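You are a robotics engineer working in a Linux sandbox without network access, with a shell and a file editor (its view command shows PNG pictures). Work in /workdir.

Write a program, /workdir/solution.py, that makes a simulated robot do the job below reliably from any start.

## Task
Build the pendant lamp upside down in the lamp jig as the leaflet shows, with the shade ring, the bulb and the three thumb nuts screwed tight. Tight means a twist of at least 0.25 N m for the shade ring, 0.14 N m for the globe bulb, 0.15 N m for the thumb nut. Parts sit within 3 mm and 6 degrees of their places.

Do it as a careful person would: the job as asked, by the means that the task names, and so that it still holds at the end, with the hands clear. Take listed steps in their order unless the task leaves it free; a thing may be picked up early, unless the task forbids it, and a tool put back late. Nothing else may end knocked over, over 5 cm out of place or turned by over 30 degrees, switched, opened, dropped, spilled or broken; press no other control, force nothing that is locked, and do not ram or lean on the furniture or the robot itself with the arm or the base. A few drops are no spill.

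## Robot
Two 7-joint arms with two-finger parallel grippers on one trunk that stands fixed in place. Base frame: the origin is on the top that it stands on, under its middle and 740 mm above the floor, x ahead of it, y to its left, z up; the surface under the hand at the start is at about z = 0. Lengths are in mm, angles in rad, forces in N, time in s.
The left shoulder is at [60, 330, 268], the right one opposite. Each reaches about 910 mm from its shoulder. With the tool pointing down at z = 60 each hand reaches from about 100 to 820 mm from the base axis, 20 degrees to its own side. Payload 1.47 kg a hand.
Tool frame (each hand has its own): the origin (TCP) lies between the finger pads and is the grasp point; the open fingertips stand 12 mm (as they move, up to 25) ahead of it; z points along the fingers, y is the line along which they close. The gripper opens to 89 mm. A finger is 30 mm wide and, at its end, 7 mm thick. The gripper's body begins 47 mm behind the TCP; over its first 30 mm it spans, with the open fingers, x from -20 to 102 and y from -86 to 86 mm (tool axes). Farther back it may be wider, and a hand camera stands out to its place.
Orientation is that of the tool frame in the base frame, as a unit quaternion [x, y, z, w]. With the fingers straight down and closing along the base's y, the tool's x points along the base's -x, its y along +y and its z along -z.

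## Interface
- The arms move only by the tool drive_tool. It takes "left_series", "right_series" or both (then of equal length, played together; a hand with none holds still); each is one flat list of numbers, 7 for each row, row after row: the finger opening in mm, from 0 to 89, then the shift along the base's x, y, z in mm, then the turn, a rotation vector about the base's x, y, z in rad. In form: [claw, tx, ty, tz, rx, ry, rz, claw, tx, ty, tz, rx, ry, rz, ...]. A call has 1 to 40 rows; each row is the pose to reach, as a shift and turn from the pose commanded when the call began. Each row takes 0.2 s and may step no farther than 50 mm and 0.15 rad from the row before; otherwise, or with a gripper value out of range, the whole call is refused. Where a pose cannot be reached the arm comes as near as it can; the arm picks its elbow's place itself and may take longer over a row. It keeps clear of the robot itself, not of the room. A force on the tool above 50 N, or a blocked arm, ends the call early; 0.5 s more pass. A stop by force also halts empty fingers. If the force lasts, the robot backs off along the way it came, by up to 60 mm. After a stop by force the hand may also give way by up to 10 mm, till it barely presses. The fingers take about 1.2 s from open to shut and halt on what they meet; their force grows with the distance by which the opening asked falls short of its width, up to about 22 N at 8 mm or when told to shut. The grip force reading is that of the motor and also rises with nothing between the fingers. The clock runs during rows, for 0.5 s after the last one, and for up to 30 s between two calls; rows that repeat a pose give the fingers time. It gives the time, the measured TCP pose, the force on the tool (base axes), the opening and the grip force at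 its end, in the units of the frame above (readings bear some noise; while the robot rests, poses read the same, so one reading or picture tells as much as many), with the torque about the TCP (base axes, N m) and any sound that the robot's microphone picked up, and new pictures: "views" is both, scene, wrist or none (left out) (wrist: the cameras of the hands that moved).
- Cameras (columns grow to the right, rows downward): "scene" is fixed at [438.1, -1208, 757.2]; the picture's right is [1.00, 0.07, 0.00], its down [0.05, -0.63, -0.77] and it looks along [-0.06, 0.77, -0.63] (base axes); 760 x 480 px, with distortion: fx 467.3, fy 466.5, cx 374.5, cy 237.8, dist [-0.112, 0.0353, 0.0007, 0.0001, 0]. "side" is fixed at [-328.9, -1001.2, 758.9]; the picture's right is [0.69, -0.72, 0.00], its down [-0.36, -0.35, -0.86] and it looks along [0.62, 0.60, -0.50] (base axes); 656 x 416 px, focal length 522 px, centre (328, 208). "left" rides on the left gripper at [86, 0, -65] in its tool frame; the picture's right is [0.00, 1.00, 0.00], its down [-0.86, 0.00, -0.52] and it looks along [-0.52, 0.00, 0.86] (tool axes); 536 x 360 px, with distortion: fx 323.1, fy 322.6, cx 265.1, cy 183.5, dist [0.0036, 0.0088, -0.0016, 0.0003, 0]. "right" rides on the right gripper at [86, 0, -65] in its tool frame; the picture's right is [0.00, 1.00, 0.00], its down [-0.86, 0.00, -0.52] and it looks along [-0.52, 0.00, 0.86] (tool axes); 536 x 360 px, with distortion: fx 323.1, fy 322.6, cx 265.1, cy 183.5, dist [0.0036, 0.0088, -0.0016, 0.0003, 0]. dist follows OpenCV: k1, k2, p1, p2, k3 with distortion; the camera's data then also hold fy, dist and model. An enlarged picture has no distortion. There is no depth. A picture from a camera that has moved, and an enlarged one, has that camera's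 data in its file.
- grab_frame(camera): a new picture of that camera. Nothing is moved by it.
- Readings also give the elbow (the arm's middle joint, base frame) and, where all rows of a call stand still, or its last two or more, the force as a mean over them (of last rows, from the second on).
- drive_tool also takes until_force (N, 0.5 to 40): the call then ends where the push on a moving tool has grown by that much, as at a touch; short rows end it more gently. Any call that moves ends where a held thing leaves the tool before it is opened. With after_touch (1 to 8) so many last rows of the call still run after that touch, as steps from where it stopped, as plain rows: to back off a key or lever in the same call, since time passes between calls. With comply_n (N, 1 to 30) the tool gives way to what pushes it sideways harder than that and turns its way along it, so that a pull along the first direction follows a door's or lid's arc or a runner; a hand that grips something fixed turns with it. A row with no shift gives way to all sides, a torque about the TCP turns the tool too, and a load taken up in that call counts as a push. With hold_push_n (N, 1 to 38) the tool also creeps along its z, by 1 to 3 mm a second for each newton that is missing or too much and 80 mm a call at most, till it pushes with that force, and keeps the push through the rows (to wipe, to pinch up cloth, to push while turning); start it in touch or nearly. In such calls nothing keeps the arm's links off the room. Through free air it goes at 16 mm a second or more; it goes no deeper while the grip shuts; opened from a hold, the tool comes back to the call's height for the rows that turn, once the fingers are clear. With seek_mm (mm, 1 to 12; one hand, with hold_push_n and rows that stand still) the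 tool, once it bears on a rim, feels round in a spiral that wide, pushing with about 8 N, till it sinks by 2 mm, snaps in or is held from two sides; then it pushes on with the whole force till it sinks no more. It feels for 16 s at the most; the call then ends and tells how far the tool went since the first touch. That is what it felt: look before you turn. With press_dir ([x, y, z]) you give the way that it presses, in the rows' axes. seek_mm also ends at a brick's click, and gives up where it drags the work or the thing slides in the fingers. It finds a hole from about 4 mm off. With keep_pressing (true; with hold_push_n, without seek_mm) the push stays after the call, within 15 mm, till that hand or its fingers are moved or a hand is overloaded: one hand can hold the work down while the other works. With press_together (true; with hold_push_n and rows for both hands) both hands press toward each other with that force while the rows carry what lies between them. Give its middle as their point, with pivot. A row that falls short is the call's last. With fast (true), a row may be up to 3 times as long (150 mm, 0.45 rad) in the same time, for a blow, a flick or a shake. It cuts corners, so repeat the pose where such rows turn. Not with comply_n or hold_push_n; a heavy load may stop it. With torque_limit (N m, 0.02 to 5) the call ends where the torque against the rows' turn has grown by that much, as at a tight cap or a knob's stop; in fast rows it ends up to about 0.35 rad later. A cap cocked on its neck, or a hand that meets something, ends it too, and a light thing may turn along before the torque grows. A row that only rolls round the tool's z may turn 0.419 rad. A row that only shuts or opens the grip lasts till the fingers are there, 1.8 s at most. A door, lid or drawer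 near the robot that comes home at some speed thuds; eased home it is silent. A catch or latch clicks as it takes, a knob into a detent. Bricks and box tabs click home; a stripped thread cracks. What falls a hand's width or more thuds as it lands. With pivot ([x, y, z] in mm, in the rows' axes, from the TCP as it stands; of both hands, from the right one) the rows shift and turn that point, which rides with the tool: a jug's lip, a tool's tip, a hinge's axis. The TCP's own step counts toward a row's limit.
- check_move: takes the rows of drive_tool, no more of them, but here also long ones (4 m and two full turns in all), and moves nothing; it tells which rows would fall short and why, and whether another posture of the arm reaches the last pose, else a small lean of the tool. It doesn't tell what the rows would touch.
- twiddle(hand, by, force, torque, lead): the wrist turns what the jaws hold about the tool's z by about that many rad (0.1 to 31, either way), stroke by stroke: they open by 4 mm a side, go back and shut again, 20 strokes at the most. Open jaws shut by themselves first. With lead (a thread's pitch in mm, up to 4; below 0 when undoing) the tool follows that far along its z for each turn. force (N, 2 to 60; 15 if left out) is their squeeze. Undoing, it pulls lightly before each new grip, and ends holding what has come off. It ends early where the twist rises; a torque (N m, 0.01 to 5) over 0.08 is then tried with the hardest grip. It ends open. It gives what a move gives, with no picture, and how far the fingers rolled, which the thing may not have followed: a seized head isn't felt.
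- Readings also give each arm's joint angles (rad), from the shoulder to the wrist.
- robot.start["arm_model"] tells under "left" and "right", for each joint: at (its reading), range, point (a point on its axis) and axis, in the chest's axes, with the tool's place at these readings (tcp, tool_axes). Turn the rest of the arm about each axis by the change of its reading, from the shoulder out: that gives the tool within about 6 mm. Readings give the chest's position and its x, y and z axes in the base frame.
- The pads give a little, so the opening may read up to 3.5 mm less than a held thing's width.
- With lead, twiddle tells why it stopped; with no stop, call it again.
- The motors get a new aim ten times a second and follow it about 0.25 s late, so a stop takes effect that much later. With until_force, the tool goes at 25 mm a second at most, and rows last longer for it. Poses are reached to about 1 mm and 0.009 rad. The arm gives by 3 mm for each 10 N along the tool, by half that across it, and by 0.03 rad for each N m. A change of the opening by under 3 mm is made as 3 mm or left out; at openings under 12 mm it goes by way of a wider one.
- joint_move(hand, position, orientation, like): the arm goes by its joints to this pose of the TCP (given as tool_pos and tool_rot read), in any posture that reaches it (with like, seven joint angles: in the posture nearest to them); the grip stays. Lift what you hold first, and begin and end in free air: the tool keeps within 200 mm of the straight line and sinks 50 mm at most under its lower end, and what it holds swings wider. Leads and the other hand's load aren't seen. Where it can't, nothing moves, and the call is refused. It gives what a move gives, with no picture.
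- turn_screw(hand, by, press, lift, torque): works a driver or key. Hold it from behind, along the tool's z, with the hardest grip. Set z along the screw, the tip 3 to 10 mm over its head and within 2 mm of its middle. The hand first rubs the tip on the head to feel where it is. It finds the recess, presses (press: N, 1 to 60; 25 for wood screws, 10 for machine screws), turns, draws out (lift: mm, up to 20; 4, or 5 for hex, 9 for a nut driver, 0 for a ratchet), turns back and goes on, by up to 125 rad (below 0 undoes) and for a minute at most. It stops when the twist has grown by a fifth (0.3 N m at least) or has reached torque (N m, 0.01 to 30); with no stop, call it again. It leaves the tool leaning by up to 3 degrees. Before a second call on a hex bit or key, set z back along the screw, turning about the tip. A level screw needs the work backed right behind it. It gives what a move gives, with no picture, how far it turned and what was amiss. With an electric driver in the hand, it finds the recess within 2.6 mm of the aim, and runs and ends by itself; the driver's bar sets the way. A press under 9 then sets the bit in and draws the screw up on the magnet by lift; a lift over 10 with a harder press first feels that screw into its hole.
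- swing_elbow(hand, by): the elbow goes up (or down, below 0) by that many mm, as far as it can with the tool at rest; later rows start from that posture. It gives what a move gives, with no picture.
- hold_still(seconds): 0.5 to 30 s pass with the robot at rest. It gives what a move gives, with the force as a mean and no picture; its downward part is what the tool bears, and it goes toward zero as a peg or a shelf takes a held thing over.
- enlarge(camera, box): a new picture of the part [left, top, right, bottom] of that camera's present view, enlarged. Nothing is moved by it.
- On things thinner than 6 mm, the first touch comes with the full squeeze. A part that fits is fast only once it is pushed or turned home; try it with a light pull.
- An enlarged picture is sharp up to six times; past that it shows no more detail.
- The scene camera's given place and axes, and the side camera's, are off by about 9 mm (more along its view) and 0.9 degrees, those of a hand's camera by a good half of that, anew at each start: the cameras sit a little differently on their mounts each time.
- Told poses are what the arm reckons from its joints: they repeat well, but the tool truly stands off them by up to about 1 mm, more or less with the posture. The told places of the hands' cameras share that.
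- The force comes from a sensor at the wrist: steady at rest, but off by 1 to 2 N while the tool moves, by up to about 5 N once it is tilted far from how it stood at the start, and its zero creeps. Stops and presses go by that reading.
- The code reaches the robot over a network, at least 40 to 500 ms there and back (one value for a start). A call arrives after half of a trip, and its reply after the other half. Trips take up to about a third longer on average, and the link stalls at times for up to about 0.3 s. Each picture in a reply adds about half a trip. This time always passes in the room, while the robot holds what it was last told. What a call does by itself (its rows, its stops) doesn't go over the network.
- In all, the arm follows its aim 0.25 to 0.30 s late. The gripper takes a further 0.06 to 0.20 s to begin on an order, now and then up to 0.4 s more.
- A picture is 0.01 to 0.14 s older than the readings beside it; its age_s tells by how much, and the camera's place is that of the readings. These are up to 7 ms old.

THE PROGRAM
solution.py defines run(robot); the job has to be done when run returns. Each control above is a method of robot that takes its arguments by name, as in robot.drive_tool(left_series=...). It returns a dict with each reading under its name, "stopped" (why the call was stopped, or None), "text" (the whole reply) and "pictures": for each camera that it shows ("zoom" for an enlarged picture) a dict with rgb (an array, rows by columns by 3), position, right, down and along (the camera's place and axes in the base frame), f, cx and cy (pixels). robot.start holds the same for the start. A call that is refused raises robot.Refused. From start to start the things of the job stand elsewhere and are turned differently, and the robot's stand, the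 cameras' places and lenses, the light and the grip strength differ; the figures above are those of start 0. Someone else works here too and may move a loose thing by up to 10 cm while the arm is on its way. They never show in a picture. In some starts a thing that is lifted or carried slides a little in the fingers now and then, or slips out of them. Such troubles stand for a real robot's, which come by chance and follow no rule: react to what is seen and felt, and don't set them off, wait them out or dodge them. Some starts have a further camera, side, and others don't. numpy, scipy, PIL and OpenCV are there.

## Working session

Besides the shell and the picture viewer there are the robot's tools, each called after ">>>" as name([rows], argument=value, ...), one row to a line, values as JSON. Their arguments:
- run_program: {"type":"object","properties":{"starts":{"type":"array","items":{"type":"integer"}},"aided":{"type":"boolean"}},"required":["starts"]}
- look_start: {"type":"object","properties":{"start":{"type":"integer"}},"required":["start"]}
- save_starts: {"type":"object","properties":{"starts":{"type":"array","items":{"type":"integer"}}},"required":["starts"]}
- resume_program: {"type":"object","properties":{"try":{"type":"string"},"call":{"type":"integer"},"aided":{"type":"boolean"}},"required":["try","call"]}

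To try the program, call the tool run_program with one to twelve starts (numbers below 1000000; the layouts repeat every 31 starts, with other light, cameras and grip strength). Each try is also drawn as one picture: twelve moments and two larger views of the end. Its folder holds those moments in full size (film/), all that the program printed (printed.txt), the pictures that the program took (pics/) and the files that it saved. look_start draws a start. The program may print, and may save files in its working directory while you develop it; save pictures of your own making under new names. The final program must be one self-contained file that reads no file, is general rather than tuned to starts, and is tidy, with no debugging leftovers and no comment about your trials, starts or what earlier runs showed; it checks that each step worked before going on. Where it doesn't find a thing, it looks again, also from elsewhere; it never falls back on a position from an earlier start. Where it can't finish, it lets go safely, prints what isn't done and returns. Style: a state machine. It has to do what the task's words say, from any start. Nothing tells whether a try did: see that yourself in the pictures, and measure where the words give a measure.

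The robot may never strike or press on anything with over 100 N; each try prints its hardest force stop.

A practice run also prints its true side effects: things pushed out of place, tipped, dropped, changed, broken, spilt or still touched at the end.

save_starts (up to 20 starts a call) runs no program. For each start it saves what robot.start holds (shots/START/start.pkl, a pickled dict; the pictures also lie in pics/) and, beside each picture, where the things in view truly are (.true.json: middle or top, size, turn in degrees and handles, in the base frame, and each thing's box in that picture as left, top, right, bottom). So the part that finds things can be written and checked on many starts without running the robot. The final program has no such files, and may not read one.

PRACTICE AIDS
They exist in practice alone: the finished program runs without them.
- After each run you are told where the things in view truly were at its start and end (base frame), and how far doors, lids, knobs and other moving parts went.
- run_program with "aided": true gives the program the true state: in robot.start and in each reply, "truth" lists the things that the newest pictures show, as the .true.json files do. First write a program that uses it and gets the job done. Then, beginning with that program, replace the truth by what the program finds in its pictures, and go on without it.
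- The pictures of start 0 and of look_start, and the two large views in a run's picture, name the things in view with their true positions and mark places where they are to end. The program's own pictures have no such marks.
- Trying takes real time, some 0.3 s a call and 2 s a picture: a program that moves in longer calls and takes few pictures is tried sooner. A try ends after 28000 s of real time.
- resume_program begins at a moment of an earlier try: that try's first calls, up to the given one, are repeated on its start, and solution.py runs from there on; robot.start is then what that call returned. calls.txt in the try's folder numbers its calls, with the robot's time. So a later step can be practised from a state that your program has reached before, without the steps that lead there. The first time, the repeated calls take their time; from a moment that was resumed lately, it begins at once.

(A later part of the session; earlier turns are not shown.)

>>> run_program(starts=[0,2,9,10], aided=true)

```text
start 0: the program crashed; ended at 0 s after 0 calls; force stops 0; side effects: none; picture: runs/028_start0/film.png
truly, at the start (base frame, mm): lamp socket middle [387.0, -407.0, 51.0], turned -43.0 degrees; neck sleeve middle [492.0, -92.0, 16.0], turned -145.0 degrees; brass collar middle [132.0, -182.0, 6.0], turned -63.0 degrees; dome shade middle [530.0, 261.0, 47.0], turned -130.0 degrees; heat washer middle [384.0, -11.0, 17.0], turned -72.0 degrees; wire guard middle [572.0, -631.0, 34.0], turned 39.0 degrees; shade ring middle [241.0, 95.0, 7.0], turned -123.0 degrees; globe bulb middle [311.0, -187.0, 20.0], turned 36.0 degrees; thumb nut middle [345.0, -131.0, 8.0], turned 23.0 degrees; thumb nut middle [319.0, -385.0, 8.0], turned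 21.0 degrees; thumb nut middle [483.0, -176.0, 8.0], turned 51.0 degrees; socket block middle [485.0, -310.0, 19.0], turned -90.0 degrees; washer rest middle [384.0, -11.0, 8.0], turned -72.0 degrees; lamp leaflet middle [663.0, -188.0, 133.0], turned -87.0 degrees
truly, at the end (base frame, mm): lamp socket middle [387.0, -407.0, 51.0], turned -43.0 degrees; neck sleeve middle [492.0, -92.0, 16.0], turned -145.0 degrees; brass collar middle [132.0, -182.0, 6.0], turned -63.0 degrees; dome shade middle [530.0, 261.0, 47.0], turned -130.0 degrees; heat washer middle [384.0, -11.0, 17.0], turned -72.0 degrees; wire guard middle [572.0, -631.0, 34.0], turned 39.0 degrees; shade ring middle [241.0, 95.0, 7.0], turned -123.0 degrees; globe bulb middle [311.0, -187.0, 20.0], turned 36.0 degrees; thumb nut middle [345.0, -131.0, 8.0], turned 23.0 degrees; thumb nut middle [319.0, -385.0, 8.0], turned 21.0 degrees; thumb nut middle [483.0, -176.0, 8.0], turned 51.0 degrees; socket block middle [485.0, -310.0, 19.0], turned -90.0 degrees; washer rest middle [384.0, -11.0, 8.0], turned -72.0 degrees; lamp leaflet middle [663.0, -188.0, 133.0], turned -87.0 degrees
Traceback (most recent call last):
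  File "solution.py", line 1906, in run
    try: _run(robot)
         ~~~~^^^^^^^
  File "solution.py", line 1823, in run
    Job(robot).run()
    ~~~~~~~~~~~~~~^^
  File "solution.py", line 1549, in run
    state = getattr(self, state.name.lower())()
  File "solution.py", line 1892, in g
    log(f"{name.upper()} t={G['time']} real={time.time() - T0:.0f}", f'{e.arm.side} {e.thing.kind} spot={e.spot and e.spot.p}' if e and name == 'approach' else '')
    ~~~^^^^^^^^^^^^^^^^^^^^^^^^^^^^^^^^^^^^^^^^^^^^^^^^^^^^^^^^^^^^^^^^^^^^^^^^^^^^^^^^^^^^^^^^^^^^^^^^^^^^^^^^^^^^^^^^^^^^^^^^^^^^^^^^^^^^^^^^^^^^^^^^^^^^^^^^^^^^
  File "solution.py", line 1832, in log
    print(*w, file=LOGF, flush=True)
    ~~~~~^^^^^^^^^^^^^^^^^^^^^^^^^^^
TypeError: print() got an unexpected keyword argument 'file'

During handling of the above exception, another exception occurred:

Traceback (most recent call last):
  File "solution.py", line 1908, in run
    import traceback; log(traceback.format_exc()); raise
                      ~~~^^^^^^^^^^^^^^^^^^^^^^^^
  File "solution.py", line 1832, in log
    print(*w, file=LOGF, flush=True)
    ~~~~~^^^^^^^^^^^^^^^^^^^^^^^^^^^
TypeError: print() got an unexpected keyword argument 'file'

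start 2: the program crashed; ended at 0 s after 0 calls; force stops 0; side effects: none; picture: runs/028_start2/film.png
truly, at the start (base frame, mm): lamp socket middle [512.0, -194.0, 51.0], turned -126.0 degrees; neck sleeve middle [314.0, -227.0, 16.0], turned -125.0 degrees; brass collar middle [163.0, 20.0, 6.0], turned 68.0 degrees; dome shade middle [540.0, 258.0, 47.0], turned -170.0 degrees; heat washer middle [386.0, -6.0, 17.0], turned -76.0 degrees; wire guard middle [512.0, -582.0, 34.0], turned 10.0 degrees; shade ring middle [515.0, -29.0, 7.0], turned 130.0 degrees; globe bulb middle [387.0, -403.0, 20.0], turned -112.0 degrees; thumb nut middle [253.0, 97.0, 8.0], turned -40.0 degrees; thumb nut middle [246.0, -411.0, 8.0], turned -171.0 degrees; thumb nut middle [259.0, -66.0, 8.0], turned -53.0 degrees; socket block middle [485.0, -310.0, 19.0], turned -90.0 degrees; lamp leaflet middle [674.0, -150.0, 133.0], turned -90.0 degrees; washer rest middle [386.0, -6.0, 8.0], turned -76.0 degrees
truly, at the end (base frame, mm): lamp socket middle [512.0, -194.0, 51.0], turned -126.0 degrees; neck sleeve middle [314.0, -227.0, 16.0], turned -125.0 degrees; brass collar middle [163.0, 20.0, 6.0], turned 68.0 degrees; dome shade middle [540.0, 258.0, 47.0], turned -170.0 degrees; heat washer middle [386.0, -6.0, 17.0], turned -76.0 degrees; wire guard middle [512.0, -582.0, 34.0], turned 10.0 degrees; shade ring middle [515.0, -29.0, 7.0], turned 130.0 degrees; globe bulb middle [387.0, -403.0, 20.0], turned -112.0 degrees; thumb nut middle [253.0, 97.0, 8.0], turned -40.0 degrees; thumb nut middle [246.0, -411.0, 8.0], turned -171.0 degrees; thumb nut middle [259.0, -66.0, 8.0], turned -53.0 degrees; socket block middle [485.0, -310.0, 19.0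], turned -90.0 degrees; lamp leaflet middle [674.0, -150.0, 133.0], turned -90.0 degrees; washer rest middle [386.0, -6.0, 8.0], turned -76.0 degrees
Traceback (most recent call last):
  File "solution.py", line 1906, in run
    try: _run(robot)
         ~~~~^^^^^^^
  File "solution.py", line 1823, in run
    Job(robot).run()
    ~~~~~~~~~~~~~~^^
  File "solution.py", line 1549, in run
    state = getattr(self, state.name.lower())()
  File "solution.py", line 1892, in g
    log(f"{name.upper()} t={G['time']} real={time.time() - T0:.0f}", f'{e.arm.side} {e.thing.kind} spot={e.spot and e.spot.p}' if e and name == 'approach' else '')
    ~~~^^^^^^^^^^^^^^^^^^^^^^^^^^^^^^^^^^^^^^^^^^^^^^^^^^^^^^^^^^^^^^^^^^^^^^^^^^^^^^^^^^^^^^^^^^^^^^^^^^^^^^^^^^^^^^^^^^^^^^^^^^^^^^^^^^^^^^^^^^^^^^^^^^^^^^^^^^^^
  File "solution.py", line 1832, in log
    print(*w, file=LOGF, flush=True)
    ~~~~~^^^^^^^^^^^^^^^^^^^^^^^^^^^
TypeError: print() got an unexpected keyword argument 'file'

During handling of the above exception, another exception occurred:

Traceback (most recent call last):
  File "solution.py", line 1908, in run
    import traceback; log(traceback.format_exc()); raise
                      ~~~^^^^^^^^^^^^^^^^^^^^^^^^
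  File "solution.py", line 1832, in log
    print(*w, file=LOGF, flush=True)
    ~~~~~^^^^^^^^^^^^^^^^^^^^^^^^^^^
TypeError: print() got an unexpected keyword argument 'file'

start 9: the program crashed; ended at 0 s after 0 calls; force stops 0; side effects: none; picture: runs/028_start9/film.png
truly, at the start (base frame, mm): lamp socket middle [555.0, -184.0, 31.0], turned 100.0 degrees; neck sleeve middle [483.0, -71.0, 16.0], turned 90.0 degrees; brass collar middle [158.0, 38.0, 6.0], turned 61.0 degrees; dome shade middle [475.0, 240.0, 47.0], turned -171.0 degrees; heat washer middle [380.0, 40.0, 17.0], turned -102.0 degrees; wire guard middle [383.0, -489.0, 34.0], turned 82.0 degrees; shade ring middle [331.0, -90.0, 7.0], turned 11.0 degrees; globe bulb middle [266.0, -363.0, 20.0], turned -82.0 degrees; thumb nut middle [368.0, -267.0, 8.0], turned 44.0 degrees; thumb nut middle [229.0, -53.0, 8.0], turned 144.0 degrees; thumb nut middle [245.0, -108.0, 8.0], turned 63.0 degrees; washer rest middle [380.0, 40.0, 8.0], turned -102.0 degrees; lamp leaflet middle [679.0, -127.0, 133.0], turned -89.0 degrees; socket block middle [475.0, -263.0, 19.0], turned -85.0 degrees
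truly, at the end (base frame, mm): lamp socket middle [555.0, -184.0, 31.0], turned 100.0 degrees; neck sleeve middle [483.0, -71.0, 16.0], turned 90.0 degrees; brass collar middle [158.0, 38.0, 6.0], turned 61.0 degrees; dome shade middle [475.0, 240.0, 47.0], turned -171.0 degrees; heat washer middle [380.0, 40.0, 17.0], turned -102.0 degrees; wire guard middle [383.0, -489.0, 34.0], turned 82.0 degrees; shade ring middle [331.0, -90.0, 7.0], turned 11.0 degrees; globe bulb middle [266.0, -363.0, 20.0], turned -82.0 degrees; thumb nut middle [368.0, -267.0, 8.0], turned 44.0 degrees; thumb nut middle [229.0, -53.0, 8.0], turned 144.0 degrees; thumb nut middle [245.0, -108.0, 8.0], turned 63.0 degrees; washer rest middle [380.0, 40.0, 8.0], turned -102.0 degrees; lamp leaflet middle [679.0, -127.0, 133.0], turned -89.0 degrees; socket block middle [475.0, -263.0, 19.0], turned -85.0 degrees
Traceback (most recent call last):
  File "solution.py", line 1906, in run
    try: _run(robot)
         ~~~~^^^^^^^
  File "solution.py", line 1823, in run
    Job(robot).run()
    ~~~~~~~~~~~~~~^^
  File "solution.py", line 1549, in run
    state = getattr(self, state.name.lower())()
  File "solution.py", line 1892, in g
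    log(f"{name.upper()} t={G['time']} real={time.time() - T0:.0f}", f'{e.arm.side} {e.thing.kind} spot={e.spot and e.spot.p}' if e and name == 'approach' else '')
    ~~~^^^^^^^^^^^^^^^^^^^^^^^^^^^^^^^^^^^^^^^^^^^^^^^^^^^^^^^^^^^^^^^^^^^^^^^^^^^^^^^^^^^^^^^^^^^^^^^^^^^^^^^^^^^^^^^^^^^^^^^^^^^^^^^^^^^^^^^^^^^^^^^^^^^^^^^^^^^^
  File "solution.py", line 1832, in log
    print(*w, file=LOGF, flush=True)
    ~~~~~^^^^^^^^^^^^^^^^^^^^^^^^^^^
TypeError: print() got an unexpected keyword argument 'file'

During handling of the above exception, another exception occurred:

Traceback (most recent call last):
  File "solution.py", line 1908, in run
    import traceback; log(traceback.format_exc()); raise
                      ~~~^^^^^^^^^^^^^^^^^^^^^^^^
  File "solution.py", line 1832, in log
    print(*w, file=LOGF, flush=True)
    ~~~~~^^^^^^^^^^^^^^^^^^^^^^^^^^^
TypeError: print() got an unexpected keyword argument 'file'

start 10: the program crashed; ended at 0 s after 0 calls; force stops 0; side effects: none; picture: runs/028_start10/film.png
truly, at the start (base frame, mm): lamp socket middle [527.0, -205.0, 23.0], turned -114.0 degrees; neck sleeve middle [439.0, 38.0, 16.0], turned -3.0 degrees; brass collar middle [304.0, -277.0, 6.0], turned -16.0 degrees; dome shade middle [480.0, 237.0, 47.0], turned 79.0 degrees; heat washer middle [261.0, -98.0, 17.0], turned -113.0 degrees; wire guard middle [515.0, -561.0, 34.0], turned -5.0 degrees; shade ring middle [280.0, 9.0, 7.0], turned 51.0 degrees; globe bulb middle [361.0, -397.0, 20.0], turned -23.0 degrees; thumb nut middle [243.0, -475.0, 8.0], turned -30.0 degrees; thumb nut middle [529.0, -136.0, 8.0], turned 168.0 degrees; thumb nut middle [175.0, -384.0, 8.0], turned -30.0 degrees; lamp leaflet middle [672.0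, -168.0, 133.0], turned -89.0 degrees; socket block middle [485.0, -312.0, 19.0], turned -91.0 degrees; washer rest middle [261.0, -98.0, 8.0], turned -113.0 degrees
truly, at the end (base frame, mm): lamp socket middle [527.0, -205.0, 23.0], turned -114.0 degrees; neck sleeve middle [439.0, 38.0, 16.0], turned -3.0 degrees; brass collar middle [304.0, -277.0, 6.0], turned -16.0 degrees; dome shade middle [480.0, 237.0, 47.0], turned 79.0 degrees; heat washer middle [261.0, -98.0, 17.0], turned -113.0 degrees; wire guard middle [515.0, -561.0, 34.0], turned -5.0 degrees; shade ring middle [280.0, 9.0, 7.0], turned 51.0 degrees; globe bulb middle [361.0, -397.0, 20.0], turned -23.0 degrees; thumb nut middle [243.0, -475.0, 8.0], turned -30.0 degrees; thumb nut middle [529.0, -136.0, 8.0], turned 168.0 degrees; thumb nut middle [175.0, -384.0, 8.0], turned -30.0 degrees; lamp leaflet middle [672.0, -168.0, 133.0], turned -89.0 degrees; socket block middle [485.0, -312.0, 19.0], turned -91.0 degrees; washer rest middle [261.0, -98.0, 8.0], turned -113.0 degrees
Traceback (most recent call last):
  File "solution.py", line 1906, in run
    try: _run(robot)
         ~~~~^^^^^^^
  File "solution.py", line 1823, in run
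    Job(robot).run()
    ~~~~~~~~~~~~~~^^
  File "solution.py", line 1549, in run
    state = getattr(self, state.name.lower())()
  File "solution.py", line 1892, in g
    log(f"{name.upper()} t={G['time']} real={time.time() - T0:.0f}", f'{e.arm.side} {e.thing.kind} spot={e.spot and e.spot.p}' if e and name == 'approach' else '')
    ~~~^^^^^^^^^^^^^^^^^^^^^^^^^^^^^^^^^^^^^^^^^^^^^^^^^^^^^^^^^^^^^^^^^^^^^^^^^^^^^^^^^^^^^^^^^^^^^^^^^^^^^^^^^^^^^^^^^^^^^^^^^^^^^^^^^^^^^^^^^^^^^^^^^^^^^^^^^^^^
  File "solution.py", line 1832, in log
    print(*w, file=LOGF, flush=True)
    ~~~~~^^^^^^^^^^^^^^^^^^^^^^^^^^^
TypeError: print() got an unexpected keyword argument 'file'

During handling of the above exception, another exception occurred:

Traceback (most recent call last):
  File "solution.py", line 1908, in run
    import traceback; log(traceback.format_exc()); raise
                      ~~~^^^^^^^^^^^^^^^^^^^^^^^^
  File "solution.py", line 1832, in log
    print(*w, file=LOGF, flush=True)
    ~~~~~^^^^^^^^^^^^^^^^^^^^^^^^^^^
TypeError: print() got an unexpected keyword argument 'file'
```

```bash
cd /workdir; ls dev dev/src; cat /tmp/dryall.txt | tail -40; cat dev/rig.py; cat dev/mk.sh
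```

```text
dev:
ba.py
base.py
cal007.pkl
dl.py
dry.py
dryall.sh
e1.py
e10.py
e11.py
e12.py
e13.py
e2.py
e3.py
e4.py
e5.py
e6.py
e7.py
e8.py
e9.py
fake.py
fing.py
fing2.py
g1.py
g2.py
kin0.py
mk.sh
rig.py
rig_old.py
src
t1.py
t2.py
t3.py
t4.py
t5.py
t6.py
t7.py
t8.py
t_kin.py
x.py

dev/src:
10_geometry.py
15_shapes.py
20_picture.py
25_mount.py
30_finding.py
40_chain.py
45_bench.py
50_arm.py
60_plans.py
70_scout.py
90_job.py


# ---- development rig
import pickle, time
np.set_printoptions(precision=1, suppress=True, linewidth=200)
LOGF = open('log.txt', 'w')
T0 = time.time()
def log(*w):
    print(*w, file=LOGF, flush=True)
_print = print
def print(*w):
    log('>>', *w); _print(*w)
NAMES = {'lamp socket': 'socket', 'neck sleeve': 'sleeve', 'brass collar': 'collar', 'dome shade': 'shade', 'heat washer': 'washer', 'wire guard': 'guard', 'shade ring': 'ring', 'globe bulb': 'bulb', 'thumb nut': 'nut', 'socket block': 'block', 'washer rest': 'rest', 'lamp leaflet': 'leaflet'}
REC = {'pics': {}, 'fits': [], 'eyes': {}, 'bench': []}
G = {'n': 0, 'truth': [], 'time': 0}
def flat(p): return (p.p.copy(), p.R.copy())
_call = Link.call
def _logged(self, control, **a):
    r = _call(self, control, **a)
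    if 'text' not in r:
        log('  REFUSED', control, a.get('hand'), np.array(a.get('position', [])), r['stopped'][:200]); return r
    G['n'] += 1; G['time'] = r.get('time', G['time'])
    if control == 'grab_frame':
        G['truth'] = r.get('truth') or []; G['data'] = {k: v for k, v in r['pictures'][a['camera']].items() if k != 'rgb'}
    elif 'left_tool_pos' in r:
        h = a.get('hand') or ('left' if 'left_series' in a else 'right')
        extra = ' / '.join(l for l in r['text'].split('\n') if not l.startswith(('left_', 'right_', 'chest', 'time', 'stops so far', 'hardest', 'truth')) and 'joints allow' not in l)
        extra = extra.replace('the force on the tool changed by as much as was asked; the commanded pose now lies on the row\'s line, as far along as the tool got', 'TOUCH')
        log(f"  #{G['n']} {r['time']} {control[:5]}{'F' if 'until_force' in a else ''} {h[0]} p{r[h+'_tool_pos']} F{r[h+'_force']} M{r[h+'_moment']} g{r[h+'_finger_gap']}".replace(', ', ','), extra[:260])
    return r
Link.call = _logged
_look = Arm.look
def look(self):
    p = _look(self); p.n = G['n']; REC['pics'][p.n] = (self.side, G['data'], self.pose.p, self.gap, G['truth']); return p
Arm.look = look
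def centre(t):
    return t.pose((10 * (t.kind == 'guard'), 0, t.shape.hull[:, 2].max() / 2))
def versus(t):
    c = centre(t); ts = [x for x in G['truth'] if NAMES.get(x['name']) == t.kind]
    if not ts: return ''
    x = min(ts, key=lambda x: np.linalg.norm(c - x['centre']))
    if t.kind == 'guard': c = t.pose((0, 0, 35)) + 10 * heading(np.radians(x['yaw'] + 90))
    per = {'socket': 180, 'shade': 120, 'guard': 120}.get(t.kind)
    ye = f" yawerr {wrap(np.degrees(t.pose.yaw) - x['yaw'] - (90 if per == 120 else 0), per):.0f}" if per and x['tilt'] < 20 else ''
    return f"ERR {c - x['centre']}{ye} truetilt {x['tilt']}"
def tell(t): return f'{t.kind} {t.pose.p} tilt {np.degrees(t.pose.tilt):.1f} {versus(t)}'
_fit = fit
def fit(*a):
    r = _fit(*a); G.setdefault('q', []).append((round(r[1], 2), r[2])); return r
_refine = Scout.refine
def refine(self, thing, pictures, frame, shifts, turns, others):
    G['q'] = []; before = thing.pose; ok = _refine(self, thing, pictures, frame, shifts, turns, others)
    REC['fits'].append(dict(state=G.get('state'), kind=thing.kind, start=flat(before), end=flat(thing.pose), pics=[p.n for p in pictures], frame=flat(frame), shifts=shifts, turns=turns, others=[(o.kind, flat(o.pose)) for o in others], q=G['q']))
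    log(f'   fit{len(REC["fits"]) - 1}@{pictures[-1].n}', G['q'][0], G['q'][-1][0], 'moved', thing.pose(before.inverse()(frame.p)) - frame.p, tell(thing), '' if ok else 'FAILED'); return ok
Scout.refine = refine
_sight = Scout.sight
def sight(self, thing, pictures, reach):
    G['q'] = []; before = thing.middle; ok = _sight(self, thing, pictures, reach)
    log(f'   sight@{pictures[-1].n}', reach, G['q'][:3], 'moved', thing.middle - before, tell(thing), '' if ok else 'FAILED'); return ok
Scout.sight = sight
_tab = turn_tab
def turn_tab(s, pictures):
    _tab(s, pictures); log('   tab', tell(s))
_height = Job.height
def _state(name):
    f = getattr(Job, name)
    def g(self):
        e = self.errand; G['state'] = name
        log(f"{name.upper()} t={G['time']} real={time.time() - T0:.0f}", f'{e.arm.side} {e.thing.kind} spot={e.spot and e.spot.p}' if e and name == 'approach' else '')
        if name in ('plan', 'finish'):
            REC['eyes'] = {a.side: (flat(a.eye.mount), a.eye.table) for a in self.arms}
            REC['bench'].append((G['n'], [(t.kind, flat(t.pose), t in self.planner.mounted) for t in self.bench.things], {a.side: a.joints for a in self.arms}))
            pickle.dump(REC, open('rec.pkl', 'wb'))
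        r = f(self)
        if name in ('survey', 'search'): log('   have', [(t.kind, *t.middle[:2].round().astype(int).tolist()) for t in self.bench.things], 'missing', self.scout.missing)
        if name in ('check', 'insert') and e.thing in self.bench.things and e.thing not in self.planner.mounted[:-1]: log('   height', e.thing.kind, round(self.height(e.thing), 1))
        return r
    setattr(Job, name, g)
for _s in State:
    if _s is not State.DONE: _state(_s.name.lower())
_run = run
def run(robot):
    try: _run(robot)
    except Exception:
        import traceback; log(traceback.format_exc()); raise
    finally: pickle.dump(REC, open('rec.pkl', 'wb'))
#!/bin/bash
# mk.sh [extra.py] : program + logging rig (+ extra) -> solution.py ; mk.sh final : program alone
cd /workdir/dev
if [ "$1" = final ]; then cat src/*.py > ../solution.py; else cat src/*.py rig.py $@ > ../solution.py; fi
python3 -m py_compile ../solution.py
```

```bash
cd /workdir; wc -l dev/src/*; cat dev/src/90_job.py
```

```text
  233 dev/src/10_geometry.py
   57 dev/src/15_shapes.py
  153 dev/src/20_picture.py
   60 dev/src/25_mount.py
  150 dev/src/30_finding.py
  113 dev/src/40_chain.py
   70 dev/src/45_bench.py
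  346 dev/src/50_arm.py
  226 dev/src/60_plans.py
   97 dev/src/70_scout.py
  318 dev/src/90_job.py
 1823 total


# ---------------------------------------------------------------------------
# The job
# ---------------------------------------------------------------------------

class State(Enum):
    SURVEY = auto()         # look over the whole bench
    SEARCH = auto()         # look from further places for what is missing
    PLAN = auto()           # choose the next errand
    APPROACH = auto()       # hover by the thing and see where it is now
    GRIP = auto()
    SET_ASIDE = auto()
    ALIGN = auto()          # hover over the lamp and measure load and seat
    INSERT = auto()
    CHECK = auto()          # see how the part sits on the lamp
    SCREW = auto()
    RECOVER = auto()
    FINISH = auto()
    DONE = auto()


SURVEY_HEIGHT = 330.0
MOST_TROUBLES, MOST_ERRANDS, MOST_TWIDDLES = 30, 90, 14
NUDGES = np.vstack([np.zeros(3), heading(np.array([0, 3, 1, 4, 2, 5]) * np.pi / 3)])


class Job:
    def __init__(self, robot):
        link, self.bench = Link(robot), Bench()
        self.left, self.right = self.arms = [Arm(link, side, self.bench) for side in ('left', 'right')]
        self.left.other, self.right.other = self.right, self.left
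        self.bench.left_bound = max(self.bench.left_bound, self.left.pose.p[1] + 140)
        self.planner = Planner(self.bench, self.arms)
        self.scout = Scout(self.bench, self.planner)
        self.errand = self.goal = self.placed = self.failed = None
        self.stations, self.troubles, self.errands = [], Counter(), 0
        self.twiddles = self.tight = 0

    def run(self):
        state = State.SURVEY
        while state is not State.DONE:
            try:
                state = getattr(self, state.name.lower())()
            except Trouble as trouble:
                print(f'{state.name}: {trouble}')
                self.troubles[self.errand and self.errand.thing] += 1
                if state is not State.RECOVER:
                    self.failed = state
                state = State.RECOVER if sum(self.troubles.values()) < MOST_TROUBLES else State.FINISH

    # -- finding things

    def survey(self):
        pictures = []
        for arm, y in ((self.right, -560), (self.left, 330), (self.right, -250)):
            pictures += arm.look_around((360, y, SURVEY_HEIGHT))
        self.right.park()
        pictures += self.left.look_around((360, 60, SURVEY_HEIGHT))
        for arm in self.arms:
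            arm.eye.calibrate([picture for picture in pictures if picture.eye is arm.eye])
        self.scout.discover(pictures)
        return self.begin_search() if self.scout.missing else State.PLAN

    def begin_search(self, first=None):
        """Lays out the places to look from, the nearest to the first one first."""
        jig = self.bench.one('jig')
        middle = jig.pose.p[1] if jig else 0
        self.stations = [np.array([x, middle + y, 0]) for x in (280, 470) for y in (0, 220, -220, 440, -440)]
        if first is not None:
            first = np.array([np.clip(first[0], 260, 500), first[1], 0])
            self.stations = [first, *sorted(self.stations, key=lambda place: flat_distance(place, first))]
        return State.SEARCH

    def lose(self, thing):
        print(f'Looking for the {thing.kind}.')
        self.bench.things.remove(thing)
        self.placed = None
        return self.begin_search(thing.middle)

    def arm_over(self, place):
        """The arm that best gets above the place, if any does."""
        costs = {arm: min([cost for yaw in YAWS[::4] for cost, _ in arm.postures(tool_down(place, yaw))], default=np.inf)
                 + arm.parked for arm in self.arms}
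        arm = min(costs, key=costs.get)
        return arm if costs[arm] < np.inf else None

    def search(self):
        if not self.stations:
            return State.PLAN
        place = self.stations.pop(0) + SURVEY_HEIGHT * Z
        arm = self.arm_over(place)
        if arm:
            arm.other.park()
            pictures = arm.look_around(place)
            self.scout.review(pictures, place)
            self.scout.discover(pictures, np.maximum(place - 380, (60, -2000, 0)), place + 380)
        return State.SEARCH if not arm or {'jig', *PARTS} & set(self.scout.missing) else State.PLAN

    # -- fetching

    def plan(self):
        done = len(self.planner.mounted)
        self.errands += 1
        if done == len(ORDER) or self.errands > MOST_ERRANDS:
            return State.FINISH
        if 'jig' in self.scout.missing or [thing.kind for thing in self.planner.loose[:1]] != [ORDER[done]]:
            return State.FINISH
        self.errand = self.planner.next_errand()
        return State.APPROACH if self.errand else State.FINISH

    def approach(self):
        arm, thing, opening, approach, spot = self.errand
        arm.other.park()
        arm.set_opening(opening)
        if not arm.travel(approach):
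            arm.barred.append(approach.goal)
            return State.PLAN
        expected, pictures = thing.pose, [arm.look()]
        if thing is not self.placed and not any(self.scout.sight(thing, pictures, reach) for reach in (40, 170)):
            return self.lose(thing)
        self.goal = thing.pose * expected.inverse() * approach.goal
        if thing.kind == 'socket':
            turn_tab(thing, pictures)
        moved = np.linalg.norm(self.goal.p - approach.goal.p) > 12 or angle_between(self.goal.axis, approach.goal.axis) > 0.15
        if moved or arm.hand_room(self.goal, approach.hover, (PARTS[thing.kind].width, opening), [thing]) < -0.5:
            return State.PLAN
        if not spot and not next(self.planner.mountings(arm, thing, self.goal.inverse() * thing.pose), None):
            return State.PLAN
        return State.GRIP

    def grip(self):
        arm, thing, opening, approach, spot = self.errand
        width, goal = PARTS[thing.kind].width, self.goal
        arm.expect(arm.drive(goal.shifted(-(HOVER - 10) * goal.axis)))
        if arm.feel(goal, goal.axis, 4.0) > 2.5:
            arm.barred.append(approach.goal)
            raise Trouble(f'the fingers do not get to the {thing.kind}')
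        arm.set_opening(width - 9 if width > 20 else 0)
        if abs(arm.gap + 1 - width) > 3.5:
            raise Trouble(f'the fingers have missed the {thing.kind}')
        if thing.kind != 'shade':
            off_middle = arm.pose.inverse()(thing.pose(PARTS[thing.kind].pads[0] * Z))[1]
            thing.pose = thing.pose.shifted(-off_middle * arm.pose.R[:, 1])
        arm.take(thing)
        self.placed = None
        arm.expect(arm.shift(40 * Z, step=12, rest=2))
        self.expect_load()
        return State.SET_ASIDE if spot else State.ALIGN

    def expect_load(self):
        if not self.errand.arm.holds():
            raise Trouble(f'the {self.errand.thing.kind} has left the grip')

    def set_aside(self):
        arm, thing, _, _, spot = self.errand
        poses = [spot] * bool(spot) + [pose for place in self.planner.free_spots(thing) for pose in self.planner.restings(thing, place)]
        approach = arm.go(way for pose in poses for way in islice(self.planner.layings(arm, thing, arm.grasp, pose), 2))
        self.expect_load()
        planned = arm.grasp
        self.scout.sight_load(arm, arm.look())
        goal = approach.goal * planned * arm.grasp.inverse()
        arm.expect(arm.drive(goal.shifted(30 * Z)))
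        if arm.feel(goal.shifted(-7 * Z), -Z, 1.5) > 10:
            self.errand = self.errand._replace(spot=None)
            arm.barred.append(approach.goal)
            raise Trouble(f'the {thing.kind} does not get down to the table')
        self.planner.moves[thing] += 1
        thing.pose = approach.goal.shifted(-3 * Z) * planned
        arm.let_go(PARTS[thing.kind].width + 12)
        return State.PLAN if self.scout.sight(thing, [arm.look()], 60) else self.lose(thing)

    # -- mounting

    def height(self, thing):
        """How high the thing's underside stands on the lamp, on the side where it is highest."""
        pose = self.planner.place(thing, 0).inverse() * thing.pose
        return pose.p[2] + pose.tilt * {'guard': 60, 'bulb': 0}.get(thing.kind, 10)

    def aim(self, height, aside=(0, 0, 0)):
        """The tool's pose that holds the load square over its seat, with the underside at this height."""
        arm, thing = self.errand[:2]
        ways, yaw = PARTS[thing.kind].ways, (self.planner.place(thing, 0).inverse() * thing.pose).yaw
        if ways:
            yaw -= wrap(yaw, 2 * np.pi / ways)
        return self.planner.place(thing, height, yaw).shifted(aside) * arm.grasp.inverse()

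    def measure(self, pictures):
        """Takes one more picture and measures the load and its seat in it."""
        arm, thing = self.errand[:2]
        self.expect_load()
        pictures.append(arm.look())
        self.scout.sight_load(arm, pictures[-1])
        if thing.kind != 'shade':
            self.scout.sight_seat(thing, pictures)

    def align(self):
        arm, thing = self.errand[:2]
        pictures, planned = [], arm.grasp
        arm.go(self.planner.mountings(arm, thing, planned))
        self.measure(pictures)
        if angle_between(planned.axis, arm.grasp.axis) > 0.15 or np.linalg.norm(planned.p - arm.grasp.p) > 12:
            raise Trouble(f'the {thing.kind} has slid in the grip')
        arm.expect(arm.drive(self.aim(PARTS[thing.kind].entry + 25), step=20))
        self.measure(pictures)
        return State.INSERT

    def insert(self):
        arm, thing = self.errand[:2]
        part, is_shade = PARTS[thing.kind], thing.kind == 'shade'
        enough = (part.entry + part.stop) / 2 if part.thread else part.stop + 3.5
        for nudge in NUDGES:
            height = min(self.height(thing), part.entry)
            aside = nudge * (2.5 if is_shade and height > part.entry - 5 else 1.2)
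            arm.settle(self.aim(height + 4, aside))
            arm.feel(self.aim(part.stop - 3, aside), -Z, 0.7 if is_shade or part.thread else 1.5)
            self.measure([])
            if self.height(thing) < enough:
                self.placed, self.twiddles, self.tight = thing, 0, 0
                arm.let_go(44 if is_shade else part.width + 10)
                return State.CHECK
        raise Trouble(f'the {thing.kind} does not go on')

    def square_on(self, thing, yaw):
        """The tool's pose for turning a part that stands on its thread."""
        return self.planner.place(thing, self.height(thing), yaw) * axial_grasp(PARTS[thing.kind], 0)

    def look_down_on(self, top, afresh):
        """A picture from above this point; if asked for afresh, from another side than the last."""
        arm, place = self.errand.arm, top + Z * (HOVER + 10)
        if afresh or angle_between(arm.pose.axis, -Z) > 0.1 or flat_distance(arm.pose.p, top) > 12:
            last, arm = arm.pose.R[:, 0], self.arm_over(place) or arm
            self.errand = self.errand._replace(arm=arm)
            arm.other.park()
            goals = [tool_down(place, yaw) for yaw in YAWS]
            arm.go(arm.approaches([(3 * afresh * abs(goal.R[:, 0] @ last + 0.5), goal) for goal in goals]))
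        return arm.look()

    def check(self):
        thing, pictures = self.errand.thing, []
        part, top = PARTS[thing.kind], thing.pose(thing.shape.hull[:, 2].max() * Z)
        for _ in range(3):
            pictures.append(self.look_down_on(top, bool(pictures)))
            if self.scout.sight_placed(thing, pictures):
                break
        else:
            return self.lose(thing)
        seated = self.height(thing) < part.seat + 3
        if part.thread and not (seated and self.tight >= 2):
            return State.SCREW if self.twiddles < MOST_TWIDDLES else State.FINISH
        if not seated:
            print(f'The {thing.kind} stands too high.')
            return State.PLAN
        if thing.kind not in ('shade', 'guard'):
            thing.pose = thing.pose.turned(swing(thing.pose.axis, Z), top)
        self.planner.mounted.append(thing)
        self.placed = None
        return State.PLAN

    def screw(self):
        arm, thing = self.errand[:2]
        part, self.twiddles = PARTS[thing.kind], self.twiddles + 1
        goal = self.square_on(thing, (arm.pose.inverse() * self.square_on(thing, 0)).yaw)
        lean = (thing.pose(part.pads[0] * Z) - goal.p) * (X + Y)
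        arm.set_opening(part.width + 12 + 2 * np.linalg.norm(lean))
        if np.linalg.norm(lean) > 3:
            goals = [self.square_on(thing, yaw) for yaw in YAWS]
            goal = arm.go(arm.approaches([(abs(lean @ goal.R[:, 0]), goal) for goal in goals], back=HOVER)).goal
        arm.expect(arm.drive(goal.shifted(-50 * goal.axis)))
        if arm.feel(goal, goal.axis, 4.0) > 2.5:
            raise Trouble(f'the fingers do not get round the {thing.kind}')
        arm.settle(goal)
        thread, top = part.thread, arm.pose.p[2]
        if self.tight >= 2:
            arm.act('twiddle', hand=arm.side, by=-4, force=thread.squeeze, lead=-thread.lead)
            self.tight = 0
        stopped = arm.act('twiddle', hand=arm.side, by=31, force=thread.squeeze, torque=thread.torque, lead=thread.lead)
        self.tight = self.tight + 1 if stopped and 'torque asked for' in stopped else 0
        thing.pose = self.planner.place(thing, max(self.height(thing) - top + arm.pose.p[2], part.seat))
        arm.let_go(part.width + 12)
        return State.CHECK

    # -- trouble and the end

    def recover(self):
        """Backs off, and takes up the work where that is safe."""
        if self.failed in (State.SURVEY, State.SEARCH, State.PLAN):
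            return self.failed
        arm, thing, opening, _, spot = self.errand
        if arm.holds():
            arm.shift(30 * Z if self.failed is State.INSERT else 10 * Z - 30 * arm.pose.axis, step=10)
            give_up = self.troubles[thing] % 3 == 0
            return State.SET_ASIDE if spot or give_up or self.failed is State.SET_ASIDE else State.ALIGN
        dropped = arm.load is not None
        arm.let_go(max(opening, arm.gap))
        if self.placed:
            return State.CHECK
        return self.lose(thing) if dropped else self.begin_search(thing.middle)

    def finish(self):
        for arm in self.arms:
            with suppress(Trouble):
                if arm.holds():
                    self.set_aside()
            with suppress(Trouble):
                if arm.holds():
                    arm.feel(arm.pose.shifted(-arm.pose.p[2] * Z), -Z, 3.0)
                    arm.let_go(arm.gap + 14)
        for arm in sorted(self.arms, key=lambda arm: arm.parked):
            with suppress(Trouble):
                arm.park()
        undone = ORDER[len(self.planner.mounted):]
        print(f'Not done: {", ".join(undone)}.' if undone else 'The lamp is built.')
        return State.DONE


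def run(robot):
    Job(robot).run()
```

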